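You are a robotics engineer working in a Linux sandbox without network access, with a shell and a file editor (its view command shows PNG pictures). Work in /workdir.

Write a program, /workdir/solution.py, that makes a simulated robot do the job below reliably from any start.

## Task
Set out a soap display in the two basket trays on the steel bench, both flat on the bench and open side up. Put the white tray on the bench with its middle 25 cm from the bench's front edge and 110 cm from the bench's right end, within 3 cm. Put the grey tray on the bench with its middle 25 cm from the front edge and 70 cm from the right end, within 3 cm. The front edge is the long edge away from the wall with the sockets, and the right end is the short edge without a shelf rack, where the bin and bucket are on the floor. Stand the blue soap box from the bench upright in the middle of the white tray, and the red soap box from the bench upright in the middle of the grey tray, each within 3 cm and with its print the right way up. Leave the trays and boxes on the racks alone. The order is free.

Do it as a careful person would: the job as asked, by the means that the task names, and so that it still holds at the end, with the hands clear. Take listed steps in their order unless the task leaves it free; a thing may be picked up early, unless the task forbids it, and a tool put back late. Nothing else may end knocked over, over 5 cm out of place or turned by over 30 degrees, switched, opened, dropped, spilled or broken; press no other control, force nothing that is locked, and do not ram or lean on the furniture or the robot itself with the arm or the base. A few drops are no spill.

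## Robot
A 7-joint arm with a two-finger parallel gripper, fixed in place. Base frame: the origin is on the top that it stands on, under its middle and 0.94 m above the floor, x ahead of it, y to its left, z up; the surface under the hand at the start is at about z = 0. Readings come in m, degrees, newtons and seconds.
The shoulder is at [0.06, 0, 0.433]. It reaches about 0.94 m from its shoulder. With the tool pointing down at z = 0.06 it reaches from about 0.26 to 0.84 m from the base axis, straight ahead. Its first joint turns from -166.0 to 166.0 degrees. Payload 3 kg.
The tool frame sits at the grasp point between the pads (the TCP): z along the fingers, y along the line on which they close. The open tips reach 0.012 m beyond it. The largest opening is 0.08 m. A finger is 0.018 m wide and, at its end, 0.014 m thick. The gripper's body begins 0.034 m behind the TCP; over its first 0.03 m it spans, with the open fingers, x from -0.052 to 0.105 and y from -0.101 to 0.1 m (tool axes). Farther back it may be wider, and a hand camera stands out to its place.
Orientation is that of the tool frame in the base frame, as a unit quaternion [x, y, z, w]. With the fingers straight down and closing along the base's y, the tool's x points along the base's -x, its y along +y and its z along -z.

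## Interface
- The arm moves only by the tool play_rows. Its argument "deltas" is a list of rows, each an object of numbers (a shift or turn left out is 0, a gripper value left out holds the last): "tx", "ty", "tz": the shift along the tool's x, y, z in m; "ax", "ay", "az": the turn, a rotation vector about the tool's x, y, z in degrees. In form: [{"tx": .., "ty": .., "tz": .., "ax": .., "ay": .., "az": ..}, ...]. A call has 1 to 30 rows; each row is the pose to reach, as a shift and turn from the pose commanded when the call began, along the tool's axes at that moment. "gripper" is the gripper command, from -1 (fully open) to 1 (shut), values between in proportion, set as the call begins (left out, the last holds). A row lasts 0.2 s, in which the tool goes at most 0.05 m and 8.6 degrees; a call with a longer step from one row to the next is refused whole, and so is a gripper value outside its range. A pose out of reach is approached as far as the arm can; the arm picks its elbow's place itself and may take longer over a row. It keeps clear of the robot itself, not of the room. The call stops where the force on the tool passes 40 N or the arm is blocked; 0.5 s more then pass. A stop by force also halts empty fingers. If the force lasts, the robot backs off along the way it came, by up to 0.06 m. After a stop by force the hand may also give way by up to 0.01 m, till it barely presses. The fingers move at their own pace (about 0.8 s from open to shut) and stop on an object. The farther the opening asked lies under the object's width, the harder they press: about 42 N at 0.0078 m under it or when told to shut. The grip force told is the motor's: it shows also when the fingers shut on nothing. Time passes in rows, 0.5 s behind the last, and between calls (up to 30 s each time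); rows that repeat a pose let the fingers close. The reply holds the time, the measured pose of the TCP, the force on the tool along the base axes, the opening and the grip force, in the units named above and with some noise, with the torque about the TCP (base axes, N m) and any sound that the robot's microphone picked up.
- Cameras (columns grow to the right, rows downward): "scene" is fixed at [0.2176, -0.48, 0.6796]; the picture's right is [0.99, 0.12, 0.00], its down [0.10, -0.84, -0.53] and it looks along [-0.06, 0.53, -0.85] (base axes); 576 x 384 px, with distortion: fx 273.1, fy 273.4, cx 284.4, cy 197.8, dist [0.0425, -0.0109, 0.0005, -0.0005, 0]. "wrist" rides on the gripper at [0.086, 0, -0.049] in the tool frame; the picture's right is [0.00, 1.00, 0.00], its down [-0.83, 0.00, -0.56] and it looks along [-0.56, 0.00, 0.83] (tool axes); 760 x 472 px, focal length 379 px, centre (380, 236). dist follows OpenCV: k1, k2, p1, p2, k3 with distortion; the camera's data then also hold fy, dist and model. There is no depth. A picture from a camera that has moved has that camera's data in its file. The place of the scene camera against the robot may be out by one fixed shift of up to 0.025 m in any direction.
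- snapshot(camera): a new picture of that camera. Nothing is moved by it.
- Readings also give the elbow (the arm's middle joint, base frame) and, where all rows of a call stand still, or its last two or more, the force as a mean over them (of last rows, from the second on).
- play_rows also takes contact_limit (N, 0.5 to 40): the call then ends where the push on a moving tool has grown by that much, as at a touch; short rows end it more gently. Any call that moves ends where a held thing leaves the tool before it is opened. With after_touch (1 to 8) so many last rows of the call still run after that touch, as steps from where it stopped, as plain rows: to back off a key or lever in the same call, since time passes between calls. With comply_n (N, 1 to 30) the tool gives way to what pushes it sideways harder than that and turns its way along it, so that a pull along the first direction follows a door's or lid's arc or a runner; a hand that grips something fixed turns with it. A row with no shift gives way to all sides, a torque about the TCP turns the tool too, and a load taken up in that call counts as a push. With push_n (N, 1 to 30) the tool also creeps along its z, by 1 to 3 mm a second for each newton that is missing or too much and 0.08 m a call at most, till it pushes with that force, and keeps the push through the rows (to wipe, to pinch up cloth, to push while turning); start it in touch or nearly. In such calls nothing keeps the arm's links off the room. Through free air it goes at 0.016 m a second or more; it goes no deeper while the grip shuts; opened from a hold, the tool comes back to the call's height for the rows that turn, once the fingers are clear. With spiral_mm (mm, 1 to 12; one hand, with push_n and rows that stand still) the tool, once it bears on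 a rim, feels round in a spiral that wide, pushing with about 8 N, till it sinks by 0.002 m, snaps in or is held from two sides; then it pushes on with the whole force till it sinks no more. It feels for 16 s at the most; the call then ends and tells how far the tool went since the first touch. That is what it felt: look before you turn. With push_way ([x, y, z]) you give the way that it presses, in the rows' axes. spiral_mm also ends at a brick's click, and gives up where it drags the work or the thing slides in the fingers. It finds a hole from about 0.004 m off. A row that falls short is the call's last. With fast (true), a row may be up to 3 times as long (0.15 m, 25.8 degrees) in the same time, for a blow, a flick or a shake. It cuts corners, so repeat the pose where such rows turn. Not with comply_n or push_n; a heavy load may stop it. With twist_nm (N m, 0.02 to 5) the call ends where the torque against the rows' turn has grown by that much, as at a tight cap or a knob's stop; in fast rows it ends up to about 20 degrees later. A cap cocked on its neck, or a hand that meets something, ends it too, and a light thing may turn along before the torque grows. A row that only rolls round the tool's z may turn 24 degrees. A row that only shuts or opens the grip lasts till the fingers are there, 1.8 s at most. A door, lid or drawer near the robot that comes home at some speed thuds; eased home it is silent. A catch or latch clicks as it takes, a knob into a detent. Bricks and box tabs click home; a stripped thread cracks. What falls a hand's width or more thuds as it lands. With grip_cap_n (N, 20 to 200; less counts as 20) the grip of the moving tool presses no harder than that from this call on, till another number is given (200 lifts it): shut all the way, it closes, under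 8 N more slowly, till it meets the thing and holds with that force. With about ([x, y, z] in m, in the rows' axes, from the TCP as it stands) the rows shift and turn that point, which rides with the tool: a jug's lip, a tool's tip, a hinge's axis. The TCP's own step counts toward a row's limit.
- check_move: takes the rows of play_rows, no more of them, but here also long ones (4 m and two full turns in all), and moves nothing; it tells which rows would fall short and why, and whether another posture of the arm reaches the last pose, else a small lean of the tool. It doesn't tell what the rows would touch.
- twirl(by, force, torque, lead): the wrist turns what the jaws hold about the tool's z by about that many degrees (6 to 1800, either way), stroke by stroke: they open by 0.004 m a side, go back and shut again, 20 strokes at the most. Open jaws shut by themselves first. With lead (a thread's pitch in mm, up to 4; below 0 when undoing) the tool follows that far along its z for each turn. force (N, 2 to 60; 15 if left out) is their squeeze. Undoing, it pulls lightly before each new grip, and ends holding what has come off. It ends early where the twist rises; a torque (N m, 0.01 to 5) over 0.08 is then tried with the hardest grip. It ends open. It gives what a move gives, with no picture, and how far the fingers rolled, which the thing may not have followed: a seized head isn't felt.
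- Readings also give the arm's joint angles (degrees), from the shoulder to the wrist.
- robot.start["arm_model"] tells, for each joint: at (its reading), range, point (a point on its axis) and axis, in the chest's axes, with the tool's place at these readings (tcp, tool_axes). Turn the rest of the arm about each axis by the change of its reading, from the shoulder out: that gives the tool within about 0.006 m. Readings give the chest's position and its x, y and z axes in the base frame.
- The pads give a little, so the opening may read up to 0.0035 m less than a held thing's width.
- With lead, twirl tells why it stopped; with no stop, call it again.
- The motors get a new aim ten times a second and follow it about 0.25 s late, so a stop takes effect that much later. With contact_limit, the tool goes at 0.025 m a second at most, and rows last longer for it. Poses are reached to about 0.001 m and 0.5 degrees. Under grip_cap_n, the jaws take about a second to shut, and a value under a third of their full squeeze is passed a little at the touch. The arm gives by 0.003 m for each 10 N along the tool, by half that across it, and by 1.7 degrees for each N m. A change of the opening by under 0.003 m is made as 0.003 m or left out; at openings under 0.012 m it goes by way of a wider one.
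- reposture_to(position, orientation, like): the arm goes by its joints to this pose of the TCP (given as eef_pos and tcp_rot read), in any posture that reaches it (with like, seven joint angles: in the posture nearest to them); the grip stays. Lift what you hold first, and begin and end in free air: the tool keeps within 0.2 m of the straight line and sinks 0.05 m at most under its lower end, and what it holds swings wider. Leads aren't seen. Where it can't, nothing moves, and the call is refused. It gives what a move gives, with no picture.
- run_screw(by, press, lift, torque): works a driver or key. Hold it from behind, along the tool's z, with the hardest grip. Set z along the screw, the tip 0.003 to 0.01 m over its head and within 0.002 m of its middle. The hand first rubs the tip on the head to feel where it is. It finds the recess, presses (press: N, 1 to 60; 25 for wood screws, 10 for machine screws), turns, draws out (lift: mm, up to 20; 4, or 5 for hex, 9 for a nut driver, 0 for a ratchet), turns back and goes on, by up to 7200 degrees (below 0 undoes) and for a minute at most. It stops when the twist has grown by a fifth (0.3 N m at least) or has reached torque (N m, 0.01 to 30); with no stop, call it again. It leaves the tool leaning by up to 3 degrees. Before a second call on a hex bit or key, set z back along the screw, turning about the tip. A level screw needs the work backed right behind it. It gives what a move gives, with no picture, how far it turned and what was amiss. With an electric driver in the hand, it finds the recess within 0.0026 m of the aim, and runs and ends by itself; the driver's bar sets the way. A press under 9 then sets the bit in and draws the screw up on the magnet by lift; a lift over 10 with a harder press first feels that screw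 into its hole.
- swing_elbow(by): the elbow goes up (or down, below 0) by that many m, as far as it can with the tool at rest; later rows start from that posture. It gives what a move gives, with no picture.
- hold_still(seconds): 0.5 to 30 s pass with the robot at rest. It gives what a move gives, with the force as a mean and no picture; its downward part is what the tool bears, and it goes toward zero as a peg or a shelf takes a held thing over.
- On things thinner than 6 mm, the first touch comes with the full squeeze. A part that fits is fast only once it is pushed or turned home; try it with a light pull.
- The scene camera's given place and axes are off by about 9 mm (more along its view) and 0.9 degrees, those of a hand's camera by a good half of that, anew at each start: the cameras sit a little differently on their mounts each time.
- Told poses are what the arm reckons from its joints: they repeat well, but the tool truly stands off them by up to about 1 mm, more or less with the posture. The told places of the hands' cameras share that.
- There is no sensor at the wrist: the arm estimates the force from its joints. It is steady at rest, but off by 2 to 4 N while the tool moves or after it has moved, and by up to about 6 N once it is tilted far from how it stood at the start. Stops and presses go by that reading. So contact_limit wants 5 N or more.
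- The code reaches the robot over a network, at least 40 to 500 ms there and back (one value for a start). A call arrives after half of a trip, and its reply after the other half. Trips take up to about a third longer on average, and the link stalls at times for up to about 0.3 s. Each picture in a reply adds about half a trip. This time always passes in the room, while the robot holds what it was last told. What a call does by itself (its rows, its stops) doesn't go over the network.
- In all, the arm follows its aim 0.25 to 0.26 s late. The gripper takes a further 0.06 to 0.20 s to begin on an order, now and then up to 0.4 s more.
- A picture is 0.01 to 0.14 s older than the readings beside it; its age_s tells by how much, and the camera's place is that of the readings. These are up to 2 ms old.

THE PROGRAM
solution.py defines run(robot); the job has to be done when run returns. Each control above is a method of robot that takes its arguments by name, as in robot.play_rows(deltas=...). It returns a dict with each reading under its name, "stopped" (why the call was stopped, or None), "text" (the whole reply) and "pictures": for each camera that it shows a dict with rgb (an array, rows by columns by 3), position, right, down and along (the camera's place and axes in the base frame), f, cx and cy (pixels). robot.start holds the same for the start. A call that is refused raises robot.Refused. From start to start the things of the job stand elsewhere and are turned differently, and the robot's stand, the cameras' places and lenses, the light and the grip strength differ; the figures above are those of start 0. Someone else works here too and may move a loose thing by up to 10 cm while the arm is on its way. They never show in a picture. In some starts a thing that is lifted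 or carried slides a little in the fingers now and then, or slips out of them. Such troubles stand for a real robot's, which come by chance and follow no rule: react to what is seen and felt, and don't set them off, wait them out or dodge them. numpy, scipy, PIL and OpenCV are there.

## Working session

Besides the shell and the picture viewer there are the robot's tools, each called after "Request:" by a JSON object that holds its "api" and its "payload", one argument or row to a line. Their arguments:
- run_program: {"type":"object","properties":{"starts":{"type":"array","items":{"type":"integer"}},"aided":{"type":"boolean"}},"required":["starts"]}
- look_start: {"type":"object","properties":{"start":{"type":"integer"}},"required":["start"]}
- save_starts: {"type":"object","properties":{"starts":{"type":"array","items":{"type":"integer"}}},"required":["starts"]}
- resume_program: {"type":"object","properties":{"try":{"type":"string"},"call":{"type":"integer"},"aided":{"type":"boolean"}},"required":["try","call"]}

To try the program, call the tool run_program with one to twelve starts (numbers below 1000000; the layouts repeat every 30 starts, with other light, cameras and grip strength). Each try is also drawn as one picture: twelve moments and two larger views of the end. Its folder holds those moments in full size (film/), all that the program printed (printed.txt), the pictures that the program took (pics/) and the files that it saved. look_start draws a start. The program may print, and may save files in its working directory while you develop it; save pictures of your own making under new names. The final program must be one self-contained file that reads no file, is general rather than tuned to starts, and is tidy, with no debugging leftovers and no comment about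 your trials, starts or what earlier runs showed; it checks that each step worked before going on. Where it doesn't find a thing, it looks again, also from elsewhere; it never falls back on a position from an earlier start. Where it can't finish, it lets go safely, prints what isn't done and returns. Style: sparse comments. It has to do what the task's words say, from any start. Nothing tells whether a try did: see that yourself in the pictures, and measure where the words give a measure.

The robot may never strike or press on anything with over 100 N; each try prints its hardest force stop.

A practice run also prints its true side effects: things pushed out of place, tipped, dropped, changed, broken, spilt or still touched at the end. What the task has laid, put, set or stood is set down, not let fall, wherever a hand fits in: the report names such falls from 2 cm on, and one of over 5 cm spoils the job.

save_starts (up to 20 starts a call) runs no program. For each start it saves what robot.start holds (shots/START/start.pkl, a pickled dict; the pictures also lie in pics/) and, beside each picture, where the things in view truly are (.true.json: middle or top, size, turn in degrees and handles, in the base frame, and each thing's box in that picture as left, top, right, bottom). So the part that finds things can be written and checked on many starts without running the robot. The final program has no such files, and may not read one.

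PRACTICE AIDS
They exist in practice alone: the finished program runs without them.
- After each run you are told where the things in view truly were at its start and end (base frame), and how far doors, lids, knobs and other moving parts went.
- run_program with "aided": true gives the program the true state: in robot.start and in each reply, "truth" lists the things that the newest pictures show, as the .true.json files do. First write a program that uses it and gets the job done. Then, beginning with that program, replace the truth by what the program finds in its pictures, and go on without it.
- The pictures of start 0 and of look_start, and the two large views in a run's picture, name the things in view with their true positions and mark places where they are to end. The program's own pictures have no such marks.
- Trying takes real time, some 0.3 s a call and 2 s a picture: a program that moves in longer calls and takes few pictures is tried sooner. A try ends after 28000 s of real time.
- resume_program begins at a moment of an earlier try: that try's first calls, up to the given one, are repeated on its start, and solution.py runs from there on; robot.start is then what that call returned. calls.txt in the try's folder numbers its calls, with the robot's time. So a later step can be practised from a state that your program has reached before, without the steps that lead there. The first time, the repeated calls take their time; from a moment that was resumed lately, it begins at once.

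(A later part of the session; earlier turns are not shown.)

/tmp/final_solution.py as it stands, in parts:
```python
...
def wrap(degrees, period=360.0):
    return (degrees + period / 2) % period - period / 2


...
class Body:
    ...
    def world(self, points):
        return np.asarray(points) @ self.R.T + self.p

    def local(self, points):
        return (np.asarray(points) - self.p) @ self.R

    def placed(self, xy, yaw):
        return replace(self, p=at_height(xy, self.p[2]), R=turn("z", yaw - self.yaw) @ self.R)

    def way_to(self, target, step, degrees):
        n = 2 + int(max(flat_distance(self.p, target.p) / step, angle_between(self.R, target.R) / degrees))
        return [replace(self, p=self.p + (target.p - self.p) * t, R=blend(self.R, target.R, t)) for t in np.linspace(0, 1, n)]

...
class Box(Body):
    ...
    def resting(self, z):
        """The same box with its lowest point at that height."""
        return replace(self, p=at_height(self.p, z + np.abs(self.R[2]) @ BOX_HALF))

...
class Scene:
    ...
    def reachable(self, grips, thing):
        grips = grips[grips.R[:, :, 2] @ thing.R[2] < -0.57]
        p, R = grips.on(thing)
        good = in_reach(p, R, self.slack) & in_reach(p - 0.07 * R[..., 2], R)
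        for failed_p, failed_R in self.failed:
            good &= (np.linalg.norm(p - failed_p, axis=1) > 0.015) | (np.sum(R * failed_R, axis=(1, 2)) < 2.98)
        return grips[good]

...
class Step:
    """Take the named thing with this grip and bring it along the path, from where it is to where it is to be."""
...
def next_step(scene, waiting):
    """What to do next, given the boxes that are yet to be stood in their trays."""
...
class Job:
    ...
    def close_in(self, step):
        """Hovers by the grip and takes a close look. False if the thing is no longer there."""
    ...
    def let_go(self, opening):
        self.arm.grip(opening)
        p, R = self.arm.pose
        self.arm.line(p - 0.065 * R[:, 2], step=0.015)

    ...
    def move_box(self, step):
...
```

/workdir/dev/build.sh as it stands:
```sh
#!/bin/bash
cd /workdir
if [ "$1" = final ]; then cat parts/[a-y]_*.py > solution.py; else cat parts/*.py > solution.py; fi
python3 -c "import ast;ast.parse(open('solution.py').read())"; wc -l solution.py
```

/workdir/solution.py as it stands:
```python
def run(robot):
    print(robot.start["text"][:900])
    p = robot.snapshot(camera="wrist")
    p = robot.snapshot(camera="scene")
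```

Request:
{"api": "resume_program", "payload": {
  "try": "035_start9233",
  "call": 102
}}

```text
start 9233: the program ran to its end; ended at 212 s after 2 calls; force stops 0; side effects: grey tray is still touched; soap was dropped, not set down; picture: runs/038_start9233/film.png
truly, at the start (base frame, m): basket tray middle [0.379, 0.261, 0.038], turned 10.0 degrees; stocking bench top top [0.677, 0.323, 0.0], turned 0.0 degrees; basket tray middle [0.855, 0.272, 0.038], turned -10.0 degrees; soap box middle [0.456, -0.032, 0.038], turned 0.0 degrees; tray top [0.379, 0.261, 0.003], turned 10.0 degrees; soap box middle [0.726, -0.065, 0.038], turned 0.0 degrees; grey tray top [0.855, 0.272, 0.003], turned -10.0 degrees; price checker middle [0.535, 0.595, 0.095], turned 0.0 degrees; kitchen scale middle [0.175, 0.645, 0.009], turned 0.0 degrees
truly, at the end (base frame, m): basket tray middle [0.379, 0.261, 0.038], turned 10.0 degrees; stocking bench top top [0.677, 0.323, 0.0], turned 0.0 degrees; basket tray middle [0.838, 0.337, 0.048], turned -1.0 degrees; soap box middle [0.381, 0.259, 0.041], turned 10.0 degrees; tray top [0.379, 0.261, 0.003], turned 10.0 degrees; soap box middle [0.825, 0.435, 0.043], turned -1.0 degrees; grey tray top [0.838, 0.335, 0.013], turned -1.0 degrees; label printer middle [0.91, 0.603, 0.038], turned 0.0 degrees
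clock: 210.8
eef_pos: [0.7907, 0.1945, 0.0875]
tcp_rot: [0.011, 1.0, 0.015, 0.002]
ft_force: [-1.1, -3.1, 0.3]
torque: [0.48, -0.03, 0.14]
finger_gap: 0.0028
gripper_force: 39.8
joint angles: [14.0, 66.3, 1.0, 65.0, 0.9, 48.0, 15.0]
elbow: [0.3731, 0.0791, 0.485]
joints allow a turn about the tool's z of: [120.0, -240.0]
chest position: [0.0, -0.0001, 0.4331]
chest axes: [[1.0, 0.0, 0.0], [0.0, 1.0, 0.0], [0.0, 0.0, 1.0]]
stopped in row 25: the force on the tool changed by as much as was asked; the commanded pose now lies on the row's line, as far along as the tool got
```

View /workdir/runs/037_start9233/film.png

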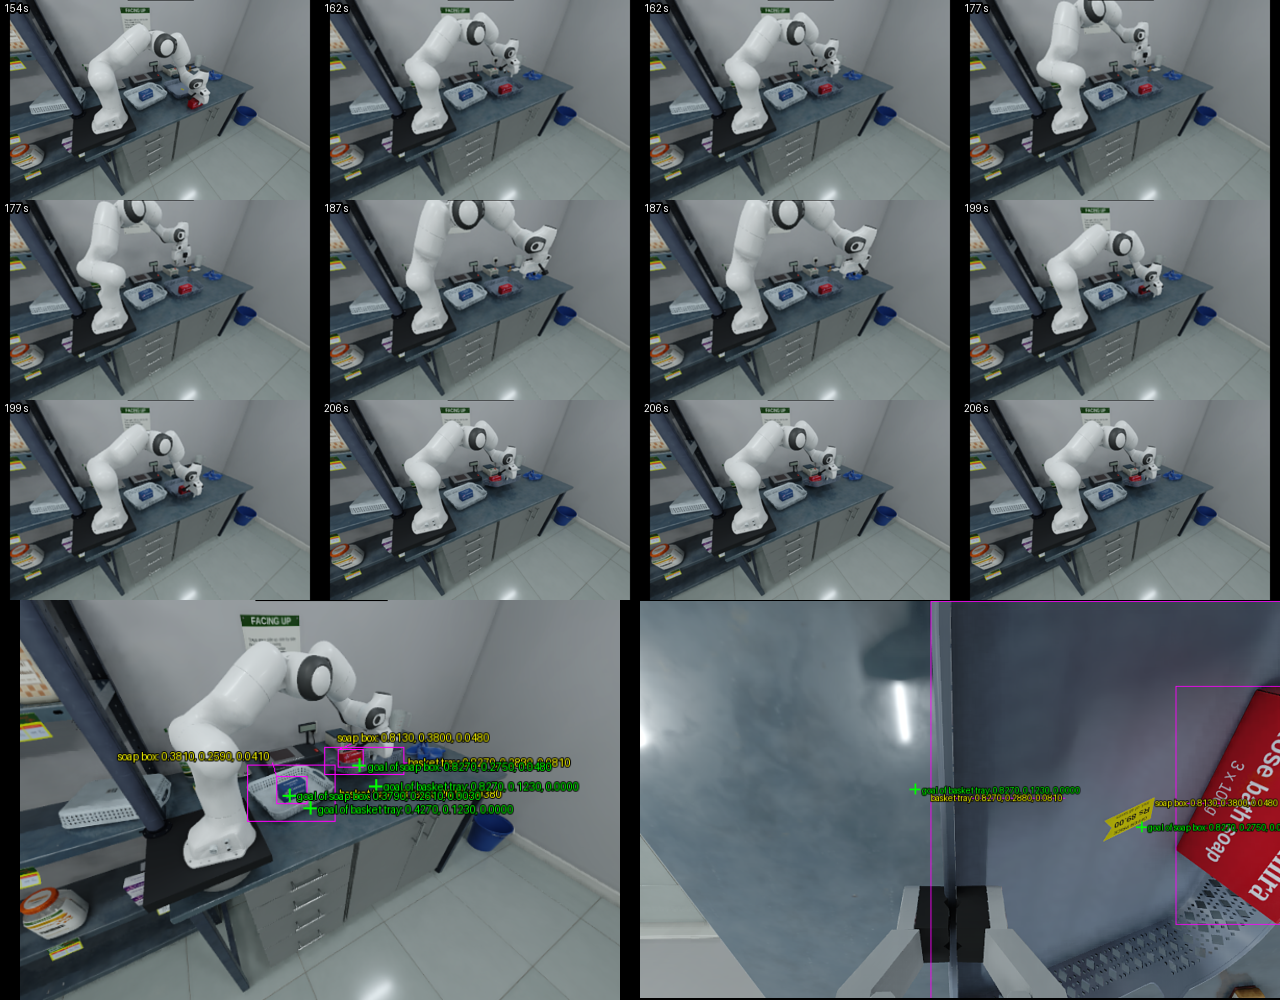

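```bash
cd /workdir; ls runs/037_start9233/ runs/037_start9233/pics | head -80; cat runs/037_start9233/calls.txt | tail -12
```

```text
runs/037_start9233/:
calls.txt
film
film.png
pics
printed.txt
solution.py

runs/037_start9233/pics:
128_wrist.json
128_wrist.png
129_scene.json
129_scene.png
92 186.8 s reposture_to
93 187.7 s play_rows
94 188.0 s snapshot
95 191.7 s reposture_to
96 194.1 s play_rows
97 195.1 s play_rows
98 195.4 s snapshot
99 199.1 s play_rows
100 201.5 s play_rows
101 205.0 s play_rows
102 205.3 s snapshot
103 205.7 s snapshot
```

```bash
cd /workdir; dev/build.sh; cat parts/b_vision.py
```

```text
1424 solution.py
# ---------------------------------------------------------------- pictures

def sample(image, uv):
    uv = np.asarray(uv, np.float32)
    flat = uv.reshape(-1, uv.shape[-2], 2)
    out = cv2.remap(image, flat, None, cv2.INTER_LINEAR, borderMode=cv2.BORDER_CONSTANT)
    return out.reshape(uv.shape[:-1] + image.shape[2:])


def blur(image, sigma):
    return cv2.GaussianBlur(image, (0, 0), sigma)


class View:
    """A picture of the hand camera, with the camera's pose corrected by the calibration."""

    def __init__(self, picture, tcp, tool, gap):
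        self.rgb = picture["rgb"]
        self.f = picture["f"]
        self.centre = np.array([picture["cx"], picture["cy"]]) - 0.5
        axes = np.column_stack([picture["right"], picture["down"], picture["along"]])
        self.told = np.array(picture["position"], float), Rotation.from_matrix(axes).as_matrix()
        self.hand = tcp, tool, gap
        self.keypoints, self.paints = None, {}
        r, g, b = cv2.split(np.log(blur(self.rgb.astype(np.float32), 0.8) + 12))
        self.tone = cv2.merge([(r + g + b) / 3, 1.5 * blur(r - g, 0.8), 2.0 * blur(b - g, 0.8)])
        self.correct(np.zeros(6))
        self.mask_fingers(30)

    def correct(self, offset):
        p, R = self.told
        self.p, self.R = p + R @ offset[:3], R @ Rotation.from_rotvec(offset[3:]).as_matrix()

    def mask_fingers(self, margin):
        tcp, tool, gap = self.hand
        mask = np.zeros(self.rgb.shape[:2], np.uint8)
        mask[3:-3, 3:-3] = 1
        for side in (-1, 1):
            corners = [(x, side * (gap / 2 + y), z) for x in (-0.011, 0.011)
                       for y, z in ((-0.001, 0.013), (0.015, 0.013), (-0.001, -0.03), (0.027, -0.03))]
            hull = cv2.convexHull(self.project(np.array(corners) @ tool.T + tcp).astype(np.int32))
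            cv2.fillConvexPoly(mask, hull, 0)
            cv2.polylines(mask, [hull], True, 0, 2 * margin)
        self.mask = mask.astype(np.float32)

    def project(self, points):
        q = (np.asarray(points) - self.p) @ self.R
        return np.where(q[..., 2:] > 0.005, q[..., :2] / np.maximum(q[..., 2:], 0.005) * self.f + self.centre, -1e4)

    def shows(self, points):
        return sample(self.mask, self.project(points)) > 0.99

    def rays(self, uv):
        return unit(np.c_[(uv - self.centre) / self.f, np.ones(len(uv))] @ self.R.T)

    def paint(self, colour):
        """0 to 1: how red or blue each pixel is. Differences of linear light outlast white glare."""
        if not self.paints:
            light = (blur(self.rgb.astype(np.float32), 1.0) / 255) ** 2.2
            coarse = light[::4, ::4] + 1e-4
            r, g, b = cv2.split(light / np.median(coarse / coarse[..., 1:2], axis=(0, 1)).clip(0.8, 1.25) ** 0.7)
            for name, excess in (("red", r - np.maximum(g, b)), ("blue", b - np.maximum(g, r))):
                self.paints[name] = np.clip((excess / np.clip(g + 0.004, 0, 0.1) - 0.55) / 0.6, 0, 1) * (g < 0.6)
        return self.paints[colour]

    def features(self):
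        if self.keypoints is None:
            grey = cv2.createCLAHE(2.0, (4, 4)).apply(cv2.cvtColor(self.rgb, cv2.COLOR_RGB2GRAY))
            sift = cv2.SIFT_create(1500, contrastThreshold=0.02, enable_precise_upscale=True)
            keys, codes = sift.detectAndCompute(grey, self.mask.astype(np.uint8))
            if len(keys) < 2:
                self.keypoints = np.zeros((2, 2)), np.zeros((2, 128), np.float32)
            else:
                self.keypoints = np.array([k.pt for k in keys]), np.sqrt(codes / codes.sum(1, keepdims=True))
        return self.keypoints


def seen_in(view, points, others):
    return view.shows(points) & ~np.any([other.hides(points, view.p) for other in others], axis=0)


def find_edges(view, points, tangents, reach):
    """The best edge within `reach` pixels across each model point: its pixel, normal, strength and miss."""
    uv = view.project(points)
    along = unit(view.project(points + 0.001 * tangents) - uv)
    normal = along[:, ::-1] * [1, -1]
    steps = np.arange(-np.ceil(reach) - 2, np.ceil(reach) + 3)
    lines = uv[:, None] + steps[:, None] * normal[:, None]
    tone = sum(sample(view.tone, lines + t * along[:, None]) for t in (-1.5, 0, 1.5)) / 3
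    slope = np.linalg.norm(tone[:, 2:] - tone[:, :-2], axis=2) / 2
    inner = slope[:, 1:-1]
    peaks = inner * ((inner >= slope[:, :-2]) & (inner >= slope[:, 2:]))
    k = np.argmax(np.sqrt(peaks) * np.exp(-0.5 * (steps[2:-2] / reach) ** 2), axis=1)
    rows = np.arange(len(uv))
    a, b, c = (slope[rows, k + d] for d in range(3))
    miss = steps[2:-2][k] + np.clip(0.5 * (c - a) / np.maximum(2 * b - a - c, 1e-6), -0.5, 0.5)
    found = uv + miss[:, None] * normal
    before, after = (sample(view.tone, found + t * along) for t in (-2.0, 2.0))
    straight = np.linalg.norm(after - before, axis=1) / 4 < 0.35 * b
    return found, normal, np.clip(peaks[rows, k] / 0.02, 0, 1) * np.where(straight, 1.0, 0.1), miss


def match_outline(thing, view, reach, others=()):
    """Pairs the thing's visible outline (in its own frame) with edges up to `reach` metres off."""
    points, tangents = thing.outline(view.p)
    seen = seen_in(view, points, others)
    if seen.sum() < 8:
        return None
    points, tangents = points[seen], tangents[seen]
    scale = view.f / np.median(np.linalg.norm(points - view.p, axis=1))
    uv, normal, strength, miss = find_edges(view, points, tangents, max(2.0, reach * scale))
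    return thing.local(points), uv, normal, strength, miss / max(1.0, 0.0007 * scale), seen.mean(), scale


def outline_error(thing, view, match):
    local, uv, normal, strength = match[:4]
    return strength * np.sum((view.project(thing.world(local)) - uv) * normal, axis=1)


def fit(thing, views, others=(), freedom=ON_THE_FLAT, reaches=(0.008, 0.005, 0.003, 0.002), in_view=0.6):
    """Pulls the thing's outline onto the edges in the views.

    Its quality is the share of the outline that they bear out, less if no view shows `in_view` of it.
    """
    probes = freedom * np.repeat([1e-4, 1e-3], 3)
    for reach in reaches:
        matches = [(v, m) for v in views if (m := match_outline(thing, v, reach, others))]
        if not matches:
            return replace(thing, quality=0.0)
        error, *moved = (np.concatenate([outline_error(t, v, m) for v, m in matches])
                         for t in [thing] + [thing.nudged(d) for d in probes])
        J = (np.array(moved) - error).T
        spread = np.concatenate([np.full(len(m[0]), max(0.6, 0.3 * reach * m[6])) for _, m in matches])
        step = np.zeros(len(probes))
        for _ in range(5):
            weight = 1 / (spread ** 2 + (error + J @ step) ** 2)
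            step = -np.linalg.solve(J.T @ (J * weight[:, None]) + 1e-4 * np.eye(len(step)), J.T @ (weight * error))
        thing = thing.nudged(step @ probes)
    matches = [m for v in views if (m := match_outline(thing, v, 0.002, others))]
    if not matches:
        return replace(thing, quality=0.0)
    support = np.concatenate([m[3] * (np.abs(m[4]) < 1.5) for m in matches])
    return replace(thing, quality=float(support.mean() * min(1.0, max(m[5] for m in matches) / in_view)))


# ---------------------------------------------------------------- hand camera calibration

def epipolar(a, b, uv_a, uv_b):
    """How far (pixels) matched rays miss each other, and the height at which they meet."""
    ra, rb, base = a.rays(uv_a), b.rays(uv_b), b.p - a.p
    na, nb = np.cross(base, ra), np.cross(base, rb)
    error = a.f * np.sum(na * rb, axis=1) / np.sqrt(np.sum(na ** 2 + nb ** 2, axis=1) + 1e-12)
    cosine = np.sum(ra * rb, axis=1)
    depth = (ra @ base - cosine * (rb @ base)) / (1 - cosine ** 2 + 1e-9)
    return error, a.p[2] + ra[:, 2] * depth


def calibrate(views, things=(), offset=np.zeros(6)):
    """The camera's offset on its mount, from features seen in several views and from outlines of known size."""
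    pairs = []
    for a, b in itertools.combinations(views, 2):
        (uv_a, code_a), (uv_b, code_b) = a.features(), b.features()
        good = np.array([(m.queryIdx, m.trainIdx) for m, n in cv2.BFMatcher().knnMatch(code_a, code_b, k=2)
                         if m.distance < 0.75 * n.distance], int).reshape(-1, 2)
        uv_a, uv_b = uv_a[good[:, 0]], uv_b[good[:, 1]]
        error, height = epipolar(a, b, uv_a, uv_b)
        keep = (np.abs(error) < 14) & (height > -0.06) & (height < 0.25)
        if keep.sum() >= 5:
            pairs.append((a, b, uv_a[keep], uv_b[keep]))
    units = np.r_[[0.004] * 3, [0.008] * 3, [0.004, 0.004, 0.02] * len(things)]
    x = np.r_[offset, np.zeros(3 * len(things))] / units

    def apply(x):
        for view in views:
            view.correct((x * units)[:6])
        return [t.nudged(d @ ON_THE_FLAT) for t, d in zip(things, (x * units)[6:].reshape(-1, 3))]

    def errors(x):
        moved = apply(x)
        return np.concatenate([0.5 * x] + [epipolar(*pair)[0] for pair in pairs]
                              + [0.5 * outline_error(moved[i], v, m) for i, v, m in matches])

    for spread, reach in ((3.0, 0.006), (1.0, 0.004), (0.5, 0.002)):
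        matches = [(i, v, m) for i, t in enumerate(apply(x)) for v in views if (m := match_outline(t, v, reach))]
        x = least_squares(errors, x, loss="cauchy", f_scale=spread, max_nfev=15).x
    apply(x)
    return (x * units)[:6]


# ---------------------------------------------------------------- trays and boxes

def plane_grid(frame, xs, ys, z):
    x, y = np.meshgrid(xs, ys)
    return frame.world(np.dstack([x, y, np.full_like(x, z)]))


def direction_field(views, grid):
    """Edge directions on a level plane as (cos 2a, sin 2a), scaled by clearness and averaged over the views."""
    field, count = np.zeros(grid.shape[:2] + (2,), np.float32), np.zeros(grid.shape[:2], np.float32)
    for view in views:
        uv = view.project(grid)
        seen = cv2.erode((sample(view.mask, uv) > 0.99).astype(np.float32), np.ones((5, 5)))
        tone = blur(sample(view.tone, uv), 0.7)
        gx, gy = cv2.Sobel(tone, -1, 1, 0, scale=1 / 8), cv2.Sobel(tone, -1, 0, 1, scale=1 / 8)
        xx, yy, xy = (gx * gx).sum(2), (gy * gy).sum(2), (gx * gy).sum(2)
        field += np.dstack([xx - yy, 2 * xy]) * (seen / (xx + yy + 0.025 ** 2))[..., None]
        count += seen
    return blur(field / np.maximum(count, 1)[..., None], 0.8)


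def scan(field, outline, tangents, cell, yaws, bonus, count):
    """The best few (column, row, yaw) for a flat outline in a direction field."""
    radius = int(np.linalg.norm(outline[:, :2], axis=1).max() / cell) + 2
    scores = []
    for yaw in yaws:
        points, along = outline @ turn("z", yaw).T, tangents @ turn("z", yaw).T
        col, row = (np.round(points[:, :2] / cell).astype(int) + radius).T
        double = 2 * np.arctan2(along[:, 1], along[:, 0])
        score = bonus.copy()
        for channel, weights in enumerate((-np.cos(double), -np.sin(double))):
            kernel = np.zeros((2 * radius + 1,) * 2, np.float32)
            np.add.at(kernel, (row, col), weights / len(outline))
            score += cv2.filter2D(field[..., channel], -1, kernel, borderType=cv2.BORDER_CONSTANT)
        scores.append(score)
    best, which = np.max(scores, axis=0), np.argmax(scores, axis=0)
    rows, cols = np.nonzero((best >= cv2.dilate(best, np.ones((7, 7)))) & (best > 0.08))
    order = np.argsort(-best[rows, cols])[:count]
    return [(cols[i], rows[i], yaws[which[rows[i], cols[i]]]) for i in order]


def find_trays(views, frame, half):
    """Trays whose middles lie within `half` of the frame's origin, the clearest first."""
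    cell = 0.003
    xs, ys = (np.arange(-h - 0.22, h + 0.22, cell) for h in half)
    grid = plane_grid(frame, xs, ys, RIM_Z)
    inside = (np.abs(ys)[:, None] <= half[1]) & (np.abs(xs) <= half[0])
    peaks = scan(direction_field(views, grid), RIM_POINTS, RIM_TANGENTS, cell, np.arange(0, 180, 2.5),
                 np.where(inside, 0, -1).astype(np.float32), 6)
    fits = [fit(Tray(at_height(grid[row, col], 0.0), turn("z", frame.yaw + yaw)), views) for col, row, yaw in peaks]
    trays = []
    for tray in sorted(fits, key=lambda t: -t.quality):
        if tray.quality > 0.5 and all(flat_distance(tray.p, t.p) > 0.24 for t in trays):
            trays.append(tray)
    return trays


def whiteness(tray, views):
    """High for the white tray; the grey one is darker and bluer."""
    floor = plane_grid(tray, np.linspace(-0.12, 0.12, 13), np.linspace(-0.1, 0.1, 11), TRAY_FLOOR_Z).reshape(-1, 3)
    return float(np.median(np.concatenate([sample(v.tone, v.project(floor))[v.shows(floor)] for v in views]) @ [1, 0, -1]))


def paint_map(views, colour, grid):
    seen = sum(v.shows(grid).astype(np.float32) for v in views)
    return sum(sample(v.paint(colour) * v.mask, v.project(grid)) for v in views) / np.maximum(seen, 1)


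def painted_spots(views, colour, frame, half):
    """Where things of that colour stand within `half` of the frame's origin, the plainest first."""
    grid = plane_grid(frame, *(np.arange(-h, h, 0.005) for h in half), 0.05)
    paint = blur(paint_map(views, colour, grid), 5)
    peaks = (paint >= cv2.dilate(paint, np.ones((21, 21)))) & (paint > 0.02)
    return grid[peaks][np.argsort(-paint[peaks])[:3]]


def painted_share(box, views, colour, trays):
    """How much of what is seen of the box has its colour, leaving out its white back."""
    sums = np.zeros((3, 2, 2))
    for view, axis, side in itertools.product(views, range(3), range(2)):
        points = box.face(axis, 2 * side - 1, 0.95, 0.005)
        facing = (2 * side - 1) * box.R[:, axis] @ unit(view.p - points.mean(axis=(0, 1)))
        if facing > 0.1:
            weight = (facing - 0.1) * seen_in(view, points, trays)
            sums[axis, side] += np.sum(weight * sample(view.paint(colour), view.project(points))), np.sum(weight)
    sums[1, np.argmin(sums[1] @ [1, -0.4])] = 0
    painted, seen = sums.sum(axis=(0, 1))
    return float(painted / (seen + 5))


def fit_box(box, views, colour, trays):
    box = fit(box, views, trays, in_view=0.5)
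    share = painted_share(box, views, colour, trays)
    return replace(box, quality=box.quality * min(share / 0.35, 0.75 + 0.25 * share))


def find_box(views, colour, spots, trays):
    """The box of that colour, resting on any face near one of the spots. Its top and bottom may be swapped."""
    cell = 0.002
    span = np.arange(-0.16, 0.16, cell)
    near = np.hypot(*np.meshgrid(span, span)) < 0.075
    fits = []
    for spot, stance in itertools.product(spots, (np.eye(3), turn("x", 90), turn("y", 90))):
        box = Box(spot, stance).resting(TRAY_FLOOR_Z / 2)
        grid = plane_grid(Body(at_height(spot, 0), np.eye(3)), span, span, 2 * box.p[2] - box.bottom)
        lid = (EDGE_NORMALS @ stance[2]).max(axis=1) > 0.5
        bonus = np.where(near, 0.3 * blur(paint_map(views, colour, grid), 0.018 / cell), -1).astype(np.float32)
        peaks = scan(direction_field(views, grid), EDGE_POINTS[lid] @ stance.T, EDGE_TANGENTS[lid] @ stance.T,
                     cell, np.arange(0, 180, 4.0), bonus, 4)
        fits += [fit_box(box.placed(grid[row, col], box.yaw + yaw), views, colour, trays) for col, row, yaw in peaks]
    return max(fits, key=lambda b: b.quality, default=None)


def print_on(box, side, views, trays):
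    """How strong the lettering is on the box's +z or -z face; 0 if no view shows that face well."""
    points = box.face(2, side, 0.65, 0.001)
    strengths = []
    for view in views:
        seen = seen_in(view, points, trays)
        if seen.mean() > 0.6 and side * box.R[:, 2] @ unit(view.p - points.mean(axis=(0, 1))) > 0.4:
            light = sample(view.tone, view.project(points))[..., 0]
            strengths.append(np.percentile(np.abs(blur(light, 0.7) - blur(light, 3.0))[seen], 70))
    return float(max(strengths, default=0.0))
```

Request:
{"api": "resume_program", "payload": {
  "try": "035_start9233",
  "call": 76,
  "aided": true
}}

```text
start 9233: the program ran to its end; ended at 363 s after 103 calls; force stops 0; side effects: none; picture: runs/039_start9233/film.png
truly, at the start (base frame, m): basket tray middle [0.379, 0.261, 0.038], turned 10.0 degrees; stocking bench top top [0.677, 0.323, 0.0], turned 0.0 degrees; basket tray middle [0.855, 0.272, 0.038], turned -10.0 degrees; soap box middle [0.456, -0.032, 0.038], turned 0.0 degrees; tray top [0.379, 0.261, 0.003], turned 10.0 degrees; soap box middle [0.726, -0.065, 0.038], turned 0.0 degrees; grey tray top [0.855, 0.272, 0.003], turned -10.0 degrees; price checker middle [0.535, 0.595, 0.095], turned 0.0 degrees; kitchen scale middle [0.175, 0.645, 0.009], turned 0.0 degrees
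truly, at the end (base frame, m): basket tray middle [0.418, 0.122, 0.038], turned 1.0 degrees; stocking bench top top [0.677, 0.323, 0.0], turned 0.0 degrees; basket tray middle [0.822, 0.122, 0.038], turned 0.0 degrees; soap box middle [0.419, 0.12, 0.041], turned 1.0 degrees; tray top [0.418, 0.122, 0.003], turned 1.0 degrees; soap box middle [0.819, 0.121, 0.041], turned 1.0 degrees
truly, parts that move: top drawer unit drawer slides from 0 (shut) to 465 (open) mm: 0 at the start, 0 to 0 on the way, 0 at the end; price checker switch turns from 8 (shut) to -8 (open) degrees: 8 at the start, 8 to 8 on the way, 8 at the end; second drawer unit drawer slides from 0 (shut) to 465 (open) mm: 0 at the start, 0 to 0 on the way, 0 at the end
Done: both trays are in place, each with its box upright in the middle.
```

```bash
cd /workdir; grep -v " hop \| pic " runs/039_start9233/out.txt | cut -c1-330 | head -70
```

```text
  #1 160.4 7  [0.7257, 0.1399, 0.2996] [0.2, -1.9, -2.6] 0.0588 j3 1 e 0.6631   [('bask', (0.379, 0.261, 0.038), 10.0, 0), ('bask', (0.797, 0.209, 0.038), -1.0, 0), ('soap', (0.381, 0.259, 0.041), 10.0, 0), ('soap', (0.725, 0.141, 0.287), -1.0, 0)]
  #2 162.4 5 {'gripper': -1.0} [0.726, 0.1399, 0.3] [-0.1, -1.9, -0.6] 0.0798 j3 1 e 0.6631 thud  [('soap', (0.725, 0.141, 0.041), -1.0, 0)]
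look_round None cpu 3.5
   scene white [0.38  0.258 0.   ] 10.0 up q0.92; grey [0.795 0.208 0.   ] -1.0 up q0.82; blue [0.38  0.257 0.039] 10.0 up q0.84; red [0.724 0.139 0.039] -0.9 up q0.79
look_round None cpu 3.9
   scene white [0.38  0.258 0.   ] 10.0 up q0.91; grey [0.795 0.208 0.   ] -1.0 up q0.83; blue [0.38  0.257 0.039] 10.0 up q0.83; red [0.724 0.139 0.039] -0.9 up q0.79
survey None cpu 13.4
   bench [ 1.521 -0.13   0.   ] 0.0 up q0.95 [array([0.4211, 0.12  , 0.    ]), array([0.8211, 0.1202, 0.    ])] [ 0.0019  0.004  -0.0097  0.0032  0.0033  0.0054]
STEP blue cost 0.0 grip [0.38  0.257 0.05 ] tilt 0 d0.026 o0.08 to [0.38  0.258 0.041] 10.0 up q0.83 h0.02
  #37 223.2 8 {'gripper': -1.0} [0.3792, 0.2581, 0.1072] [-0.8, -2.1, 1.4] 0.0798 j3 4 e 0.688   
close_in True cpu 0.0
   seen [0.38  0.258 0.039] 10.1 up q0.89
  #40 228.8 17 {'contact_limit': 8} [0.3802, 0.2586, 0.0513] [1.1, -2.2, 2.3] 0.0798 j3 0 e 0.644   
  #41 231.0 5 {'gripper': 1.0} [0.38, 0.2582, 0.0515] [0.6, -1.4, 1.0] 0.0588 j3 -1 e 0.6441   
take ok cpu 0.0
  #42 232.4 3  [0.3801, 0.2581, 0.0688] [0.4, -1.4, -3.1] 0.0588 j3 1 e 0.6588   [('soap', (0.381, 0.259, 0.058), 10.0, 1)]
carry True cpu 0.0
  #43 234.8 11 {'contact_limit': 6} [0.3802, 0.2587, 0.0516] [0.0, -1.3, -3.4] 0.0588 j3 0 e 0.644  stopped in row 8: the force on the tool changed by as much as was aske [('soap', (0.381, 0.259, 0.041), 10.0, 1)]
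lower True cpu 0.0
  #44 237.0 5 {'gripper': -1.0} [0.3802, 0.2587, 0.0516] [-0.2, -1.2, -0.2] 0.0798 j3 0 e 0.644   
  #45 239.0 6  [0.3798, 0.258, 0.117] [-0.1, -2.0, -0.5] 0.0798 j3 4 e 0.6951   
  #46 240.9 6  [0.3794, 0.2567, 0.2996] [0.3, -2.1, 0.1] 0.0798 j3 11 e 0.7591   
look_round None cpu 3.2
   scene white [0.38  0.259 0.   ] 10.1 up q0.86; grey [0.795 0.207 0.   ] -0.8 up q0.85; blue [0.38  0.258 0.039] 9.5 up q0.85; red [0.725 0.139 0.039] -1.1 up q0.87
STEP red cost 0.0 grip [0.725 0.139 0.05 ] tilt 0 d0.026 o0.08 to [0.795 0.207 0.04 ] -0.8 up q0.87 h0.02
  #54 255.6 8 {'gripper': -1.0} [0.7237, 0.1384, 0.1062] [0.1, -1.7, 1.1] 0.0798 j3 -1 e 0.573   
close_in True cpu 0.0
   seen [0.725 0.14  0.039] -0.6 up q0.90
  #57 261.2 17 {'contact_limit': 8} [0.7254, 0.1399, 0.0506] [0.3, -2.4, 1.0] 0.0798 j3 -1 e 0.532   
  #58 263.3 5 {'gripper': 1.0} [0.7255, 0.1399, 0.0507] [0.3, -2.5, 1.1] 0.0588 j3 -1 e 0.532   
take ok cpu 0.0
  #59 265.5 7  [0.7946, 0.2077, 0.0691] [-0.6, -1.5, -2.7] 0.0588 j3 -1 e 0.456   [('soap', (0.794, 0.208, 0.059), -1.0, 0)]
carry True cpu 0.0
  #60 268.0 11 {'contact_limit': 6} [0.7946, 0.2078, 0.051] [-0.8, -0.5, -0.8] 0.0588 j3 -1 e 0.438  stopped in row 9: the force on the tool changed by as much as was aske [('soap', (0.794, 0.208, 0.041), -1.0, 0)]
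lower True cpu 0.0
  #61 270.2 5 {'gripper': -1.0} [0.7946, 0.2079, 0.0509] [-0.1, -0.5, 0.2] 0.0798 j3 -1 e 0.438   
  #62 272.1 6  [0.7949, 0.2078, 0.1154] [-1.5, -1.8, 0.1] 0.0798 j3 -1 e 0.4909   
  #63 274.5 8  [0.7135, 0.185, 0.3002] [0.8, -2.2, 0.2] 0.0798 j3 -1 e 0.6638   
look_round None cpu 3.4
   scene white [0.38  0.258 0.   ] 10.1 up q0.87; grey [0.795 0.207 0.   ] -0.8 up q0.85; blue [0.38  0.257 0.039] 9.5 up q0.88; red [0.794 0.206 0.039] -0.8 up q0.85
STEP white cost 2.7 grip [0.404 0.12  0.054] tilt 0 d0.009 o0.04 to [0.421 0.12  0.   ] 0.0 up q0.87
  #71 289.6 8 {'gripper': 0.0} [0.4048, 0.1198, 0.1057] [0.9, -2.1, 0.8] 0.0398 j3 21 e 0.6851   
close_in True cpu 0.0
   seen [0.379 0.26  0.   ] 10.1 up q1.00
  #74 295.0 16 {'contact_limit': 8} [0.4043, 0.121, 0.0538] [-1.3, -2.3, 1.1] 0.0398 j3 12 e 0.641   
  #75 297.2 5 {'gripper': 1.0} [0.4042, 0.121, 0.054] [-0.2, -3.1, 1.4] 0.0064 j3 12 e 0.6391   [('soap', (0.381, 0.26, 0.041), 10.0, 0)]
take ok cpu 0.0
  #76 304.2 21 {'contact_limit': 20} [0.4211, -0.0204, 0.0567] [-0.4, -0.8, 1.6] 0.0068 j3 4 e 0.646   [('bask', (0.418, 0.122, 0.039), 1.0, 1), ('soap', (0.419, 0.12, 0.042), 1.0, 1)]
  #77 306.5 5 {'gripper': 0.0} [0.4215, -0.0206, 0.0572] [-0.9, -1.1, 0.5] 0.0398 j3 4 e 0.6479   [('bask', (0.418, 0.122, 0.038), 1.0, 0), ('soap', (0.419, 0.12, 0.041), 1.0, 0)]
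  #78 308.4 6  [0.4218, -0.0194, 0.1222] [0.5, -2.1, 0.7] 0.0398 j3 19 e 0.702   
  #79 310.9 7  [0.4216, -0.0186, 0.2999] [0.6, -2.2, -0.3] 0.0398 j3 45 e 0.743   
  #80 313.2 5 {'gripper': -1.0} [0.4218, -0.0187, 0.3] [0.6, -2.1, -0.2] 0.08 j3 45 e 0.743   
look_round None cpu 3.2
   scene white [0.418 0.12  0.   ] 1.1 up q0.84; grey [0.795 0.207 0.   ] -0.8 up q0.86; blue [0.419 0.119 0.039] 1.0 up q0.71; red [0.794 0.206 0.039] -0.8 up q0.86
STEP grey cost 1.3 grip [0.793 0.066 0.054] tilt 0 d0.009 o0.04 to [0.821 0.12  0.   ] 0.0 up q0.86
  #88 331.7 8 {'gripper': 0.0} [0.793, 0.0671, 0.1066] [0.5, -1.3, 0.7] 0.0398 j3 4 e 0.5212   
close_in True cpu 0.0
   seen [0.795 0.207 0.   ] -0.8 up q0.90
  #91 337.3 17 {'contact_limit': 8} [0.7931, 0.0664, 0.054] [1.3, -1.1, 1.6] 0.0398 j3 5 e 0.4811   
  #92 339.5 5 {'gripper': 1.0} [0.7933, 0.0664, 0.0543] [1.0, -2.4, 1.4] 0.0068 j3 5 e 0.481   [('bask', (0.797, 0.21, 0.038), -1.0, 0), ('soap', (0.795, 0.209, 0.041), 0.0, 0)]
take ok cpu 0.0
  #93 344.2 14 {'contact_limit': 20} [0.8209, -0.0205, 0.0552] [-2.4, -0.8, 1.7] 0.0068 j3 5 e 0.446   [('bask', (0.822, 0.123, 0.039), 0.0, 0), ('soap', (0.819, 0.122, 0.041), 1.0, 0)]
  #94 346.4 5 {'gripper': 0.0} [0.8208, -0.0211, 0.0553] [-0.8, -2.2, 0.8] 0.0398 j3 4 e 0.4471   [('bask', (0.822, 0.122, 0.038), 0.0, 0), ('soap', (0.819, 0.121, 0.041), 1.0, 0)]
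  #95 348.4 6  [0.8208, -0.0192, 0.1204] [-0.2, -0.2, -0.8] 0.0398 j3 3 e 0.4999   
  #96 350.6 7  [0.7398, -0.0181, 0.3002] [1.4, -0.9, 0.2] 0.0398 j3 5 e 0.6628   
  #97 352.8 5 {'gripper': -1.0} [0.7401, -0.0181, 0.3001] [1.4, -1.1, 0.1] 0.08 j3 5 e 0.6628   
look_round None cpu 3.1
   scene white [0.418 0.12  0.   ] 1.2 up q0.85; grey [0.82 0.12 0.  ] 0.4 up q0.86; blue [0.419 0.119 0.039] 1.0 up q0.70; red [0.819 0.12  0.039] 0.2 up q0.92
work None cpu 26.9
```

```bash
cd /workdir; cat dev/drop.py; echo ------; cat dev/t11.py; echo -----; cat runs/*/out.txt | grep "{'gripper': 1.0}" | awk '{for(i=1;i<=NF;i++) if($i=="j3") print $(i-1)}' | sort | uniq -c
```

```text
_carry, _dropped = Job.carry, []


def _dropping(self, step, poses):
    rng = np.random.default_rng()
    if _dropped or not step.path[0].upright or max(q.bottom for q in step.path) < 0.09 or (len(self.waiting()) == 2 and rng.random() < 0.5):
        return _carry(self, step, poses)
    _dropped.append(1)
    tray = self.scene.things[TRAY_OF[step.name]]
    dense = through([self.arm.pose] + poses, 0.004)
    want = rng.uniform(-0.04, 0.045)
    k = int(np.argmin([abs(tray.distance(p) - want) + (p[2] < 0.13) for p, _ in dense]))
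    self.arm.follow(dense[4:k:5] + [dense[k]])
    self.arm.follow([dense[min(k + 5, len(dense) - 1)]], gripper=-1)
    self.arm.robot.pr("DROPPED", step.name, round(want, 3))
    return False


Job.carry = _dropping
------
import sys
_a=sys.argv[1:]; __name__='x'
exec(open('dev/t8.py').read())
mode,seed,N=_a[0],int(_a[1]),int(_a[2])
def make(k):
    rng=np.random.default_rng(k); s=k%30; sc=truth_scene(s)
    # advance to a random box step
    states=[]; cur=sc
    for _ in range(6):
        w=[n for n in TRAY_OF if not cur.box_placed(n,0.014)]
        if not w: break
        st=next_step(cur,w)
        if st.name in TRAY_OF: states.append((cur,st))
        cur=cur.moved(st.name,st.path[-1])
    cur,st=states[rng.integers(len(states))]; name=st.name; box=cur.things[name]
    for _ in range(1000):
        if mode=='move':
            b=box.placed(box.p+rng.uniform(0.04,0.1)*turn('z',rng.uniform(0,360))[:,0],box.yaw+rng.uniform(-20,20))
            if cur.box_room(name,b)>0.003 and cur.bench.local(b.world(EDGE_POINTS))[:,1].min()>0.0 and all(cur.things[n].distance(b.p)>0 for n in PLACES): break
        else:
            q=box.way_to(st.path[-1],0.01,5); q=q[rng.integers(len(q))]
            stn={'up':[np.eye(3)],'lie':[turn('x',90),turn('x',-90)],'odd':[turn('y',90),turn('y',-90),turn('x',180)]}[mode]
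            b=Box(q.p+rng.normal(0,0.035,3),turn('z',q.yaw+rng.normal(0,rng.choice([3,25])))@stn[rng.integers(len(stn))]).resting(0.002)
            r=cur.box_room(name,b)
            if -0.002<r<0.004 and cur.bench.local(b.world(EDGE_POINTS))[:,1].min()>0.0: break
    return s,name,cur.moved(name,b),rng
bad=0
for k in range(seed,seed+N):
    s,name,sc,rng=make(k); t0=time.time(); ok,out=simulate(sc,rng); bad+=not ok; dt=time.time()-t0
    b=sc.things[name]
    if not ok or dt>25 or len(_a)>3: print(k,s,name,stance(b),'in' if sc.things[TRAY_OF[name]].distance(b.p)<0 else 'out',f'room {sc.box_room(name,b)*1000:.0f} r{flat_distance(b.p,SHOULDER):.2f}',ok,' '.join(o for o in out),round(dt,1),flush=True)
print(mode,'bad',bad,'of',N)
-----
      1 0.0036
      1 0.0038
      1 0.0041
      1 0.0064
     11 0.0065
      3 0.0066
     31 0.0067
     19 0.0068
      1 0.0069
     48 0.007
     12 0.0071
      9 0.0072
      4 0.0073
      1 0.0586
     28 0.0587
     27 0.0588
     29 0.0589
     25 0.059
     34 0.0592
     15 0.0593
      1 0.0594
      1 0.0598
      1 0.0605
      1 0.0636
      1 0.0733
      6 0.0734
      6 0.0735
      6 0.0736
      2 0.0737
      2 0.0738
      1 0.0739
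      4 0.074
      1 0.0741
      3 0.0742
```

```bash
cd /workdir; cat dev/t8.py; grep -l " 0.0605 \| 0.0636 \| 0.0598 " runs/*/out.txt; grep -h -B3 -A8 "{'gripper': 1.0}.* \(0.0605\|0.0636\) " runs/*/out.txt | cut -c1-260
cat > dev/beside.py <<'E'


_round, _done = Job.look_round, []


def _beside(self, views=None):
    """Stands the box that is next to go in right against the outside of its tray's wall."""
    _round(self, views)
    if views is not None or _done:
        return
    waiting = self.waiting()
    step = next_step(self.scene, waiting)
    if step is None or step.name not in TRAY_OF or max(q.bottom for q in step.path) < 0.09:
        return
    _done.append(1)
    rng = np.random.default_rng()
    box, tray = self.scene.things[step.name], self.scene.things[TRAY_OF[step.name]]
    side = np.sign(tray.local(box.p)[1])
    x = float(np.clip(tray.local(box.p)[0], -0.06, 0.06))
    gap = GAP if GAP is not None else rng.uniform(-0.003, 0.003)
    target = box.placed(tray.world([x, side * (TRAY_HALF[1] + 0.03 + gap), 0]), box.yaw + wrap(tray.yaw - box.yaw, 180)).resting(0.003)
    grips = self.scene.reachable(self.scene.reachable(BOX_GRIPS[(BOX_GRIPS.depth == -0.004) & (BOX_GRIPS.opening == 0.068)], box), target)
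    path = [box] + [q.resting(0.008) for q in box.way_to(target, 0.02, 10)] + [target]
    step = Step(step.name, grips[0], path, 0)
    if self.close_in(step):
        self.move_box(step)
        self.let_go(0.068)
    self.arm.robot.pr("BESIDE", step.name, round(gap, 4))
    _round(self)


Job.look_round = _beside
E
dev/build.sh; (echo; echo "GAP = -0.002"; cat dev/beside.py) >> solution.py
```

```text
exec(open('dev/lib.py').read())
import json
def truth_scene(s):
    T=[t for c in('scene','wrist') for t in json.load(open(f'shots/{s}/pics/000_{c}.true.json'))['things']]
    if s in(13,17): T.append(dict(name='stocking',top={13:[0.677,0.273,0],17:[0.634,0.247,0]}[s],yaw={13:0,17:-135}[s]))
    B=true_bench([dict(truth=T)])
    u=lambda n:sorted({tuple(t.p):t for t in true_things(T,n)}.values(),key=lambda t:B.local(t.p)[0])
    return Scene(B,{**dict(zip(PLACES,u('basket tray'))),**dict(zip(('blue','red'),u('soap box')))},[])
def stance(b): return 'U' if b.upright else 'EL D'[int(np.argmax(np.abs(b.R[2])))].replace(' ','D')
def describe(sc,st):
    a,b=st.path[0],st.path[-1]; d=sc.bench.R.T@(b.p-a.p)
    if st.name in PLACES:
        g=sc.bench.R.T@a.R@st.grip.p
        return f'S{st.name[0]}({d[0]*100:.0f},{d[1]*100:.0f})@({g[0]*100:.0f},{g[1]*100:.0f})'
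    R=st.grip.on(a)[1]
    return f'{st.name[0]}{stance(a)}{stance(b)}t{np.degrees(np.arccos(min(1,-R[2,2]))):.0f}d{st.grip.depth*1000:.0f}'+('n' if st.grip.opening<0.08 else '')+f'h{max(q.bottom for q in st.path)*100:.0f}'+('' if sc.moved(st.name,b).box_placed(st.name,0.014) else f'({d[0]*100:.0f},{d[1]*100:.0f})')
def simulate(sc,rng=None,n=14):
    out=[]
    for _ in range(n):
        waiting=[n for n in TRAY_OF if not sc.box_placed(n,0.014)]
        if not waiting and all(sc.tray_placed(n,0.01) for n in PLACES): return True,out
        st=next_step(sc,waiting)
        if st is None: return False,out
        out.append(describe(sc,st)); end=st.path[-1]
        if rng: end=end.placed(end.p+rng.normal(0,0.002,3),end.yaw+rng.normal(0,0.7))
        sc=sc.moved(st.name,end)
    return False,out
if __name__=='__main__':
  print(len(BOX_GRIPS))
  for s in range(30):
    t0=time.time(); ok,out=simulate(truth_scene(s)); print(s,ok,' '.join(out),round(time.time()-t0,1),flush=True)
runs/017_start42/out.txt
runs/017_start50/out.txt
runs/032_start20/out.txt
runs/032_start6/out.txt
close_in True cpu 0.0
   seen [0.365 0.203 0.066] 124.1 up[0.8 0.6 0. ] q0.80
  #97 191.7 17 {'contact_limit': 8} [0.3803, 0.2133, 0.1132] [2.8, 0.9, -0.2] 0.08 j3 -19   
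  #98 193.8 5 {'gripper': 1.0} [0.3804, 0.2134, 0.1133] [1.6, 0.6, -0.9] 0.0605 j3 -19   [('soap', (0.364, 0.203, 0.068), -64.0, 90)]
take ok cpu 0.0
  #99 199.6 26  [0.3313, 0.2359, 0.0759] [0.1, -0.7, 0.6] 0.0597 j3 -47   [('soap', (0.362, 0.206, 0.05), -45.0, 8)]
carry True cpu 0.0
  #100 201.7 11 {'contact_limit': 6} [0.3318, 0.2361, 0.0604] [2.4, -0.8, 1.3] 0.0592 j3 -44  stopped in row 7: the force on the tool changed by as much as was aske [('soap', (0.365, 0.205, 0.041), -44.0, 0)]
lower True cpu 0.0
  #101 203.8 5 {'gripper': -1.0} [0.3318, 0.236, 0.0604] [1.8, -0.6, 2.3] 0.08 j3 -44   
  #102 205.9 6  [0.2984, 0.2676, 0.1063] [0.3, -0.2, 0.6] 0.08 j3 -52   
  #103 209.3 10  [0.2994, 0.2679, 0.2999] [1.5, -0.2, 0.6] 0.08 j3 -66   
--
close_in True cpu 0.0
   seen [0.543 0.555 0.039] 46.1 up q1.00
  #107 174.3 14 {'contact_limit': 8} [0.5148, 0.526, 0.0664] [-0.7, 0.4, -0.5] 0.0801 j3 1 e 0.532   
  #108 180.7 5 {'gripper': 1.0} [0.515, 0.5257, 0.0668] [-1.2, 0.3, 0.0] 0.0636 j3 1 e 0.5319   [('bask', (0.697, 0.464, 0.038), -134.0, 0), ('soap', (0.541, 0.556, 0.038), -134.0, 0)]
take None cpu 0.0
  #109 182.6 5 {'gripper': -1.0} [0.515, 0.5256, 0.0668] [-0.2, 0.9, 0.0] 0.0796 j3 1 e 0.5322   [('bask', (0.698, 0.463, 0.038), -134.0, 0)]
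  #110 184.4 6  [0.515, 0.5258, 0.132] [0.1, -0.9, -1.2] 0.0796 j3 2 e 0.5758   
  #111 186.4 7  [0.5054, 0.5138, 0.3001] [-0.4, -0.3, -3.8] 0.0796 j3 3 e 0.663   
  #112 hop 188.5 [0.5282, 0.4064, 0.5192] [40, 10, 1, 93, 0, 76, 0]  
  #114 pic 24 
  #115 hop 192.1 [0.3385, 0.2109, 0.5201] [37, -32, 0, 134, 0, 87, 0]  
  #117 pic 25 
1424 solution.py
```

Request:
{"api": "run_program", "payload": {
  "starts": [9233],
  "aided": true
}}

```text
start 9233: the program ran to its end; ended at 292 s after 142 calls; force stops 0; side effects: none; picture: runs/040_start9233/film.png
truly, at the start (base frame, m): basket tray middle [0.379, 0.261, 0.038], turned 10.0 degrees; stocking bench top top [0.677, 0.323, 0.0], turned 0.0 degrees; basket tray middle [0.855, 0.272, 0.038], turned -10.0 degrees; soap box middle [0.456, -0.032, 0.038], turned 0.0 degrees; tray top [0.379, 0.261, 0.003], turned 10.0 degrees; soap box middle [0.726, -0.065, 0.038], turned 0.0 degrees; grey tray top [0.855, 0.272, 0.003], turned -10.0 degrees; price checker middle [0.535, 0.595, 0.095], turned 0.0 degrees; kitchen scale middle [0.175, 0.645, 0.009], turned 0.0 degrees
truly, at the end (base frame, m): basket tray middle [0.415, 0.121, 0.038], turned 1.0 degrees; stocking bench top top [0.677, 0.323, 0.0], turned 0.0 degrees; basket tray middle [0.819, 0.122, 0.038], turned 1.0 degrees; soap box middle [0.415, 0.119, 0.041], turned 1.0 degrees; tray top [0.415, 0.121, 0.003], turned 1.0 degrees; soap box middle [0.817, 0.12, 0.041], turned 1.0 degrees
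truly, parts that move: top drawer unit drawer slides from 0 (shut) to 465 (open) mm: 0 at the start, 0 to 0 on the way, 0 at the end; second drawer unit drawer slides from 0 (shut) to 465 (open) mm: 0 at the start, 0 to 0 on the way, 0 at the end; price checker switch turns from 8 (shut) to -8 (open) degrees: 8 at the start, 8 to 8 on the way, 8 at the end; print key slides from 0 (shut) to 3 (open) mm: -0 at the start, -0 to -0 on the way, -0 at the end
Done: both trays are in place, each with its box upright in the middle.
```

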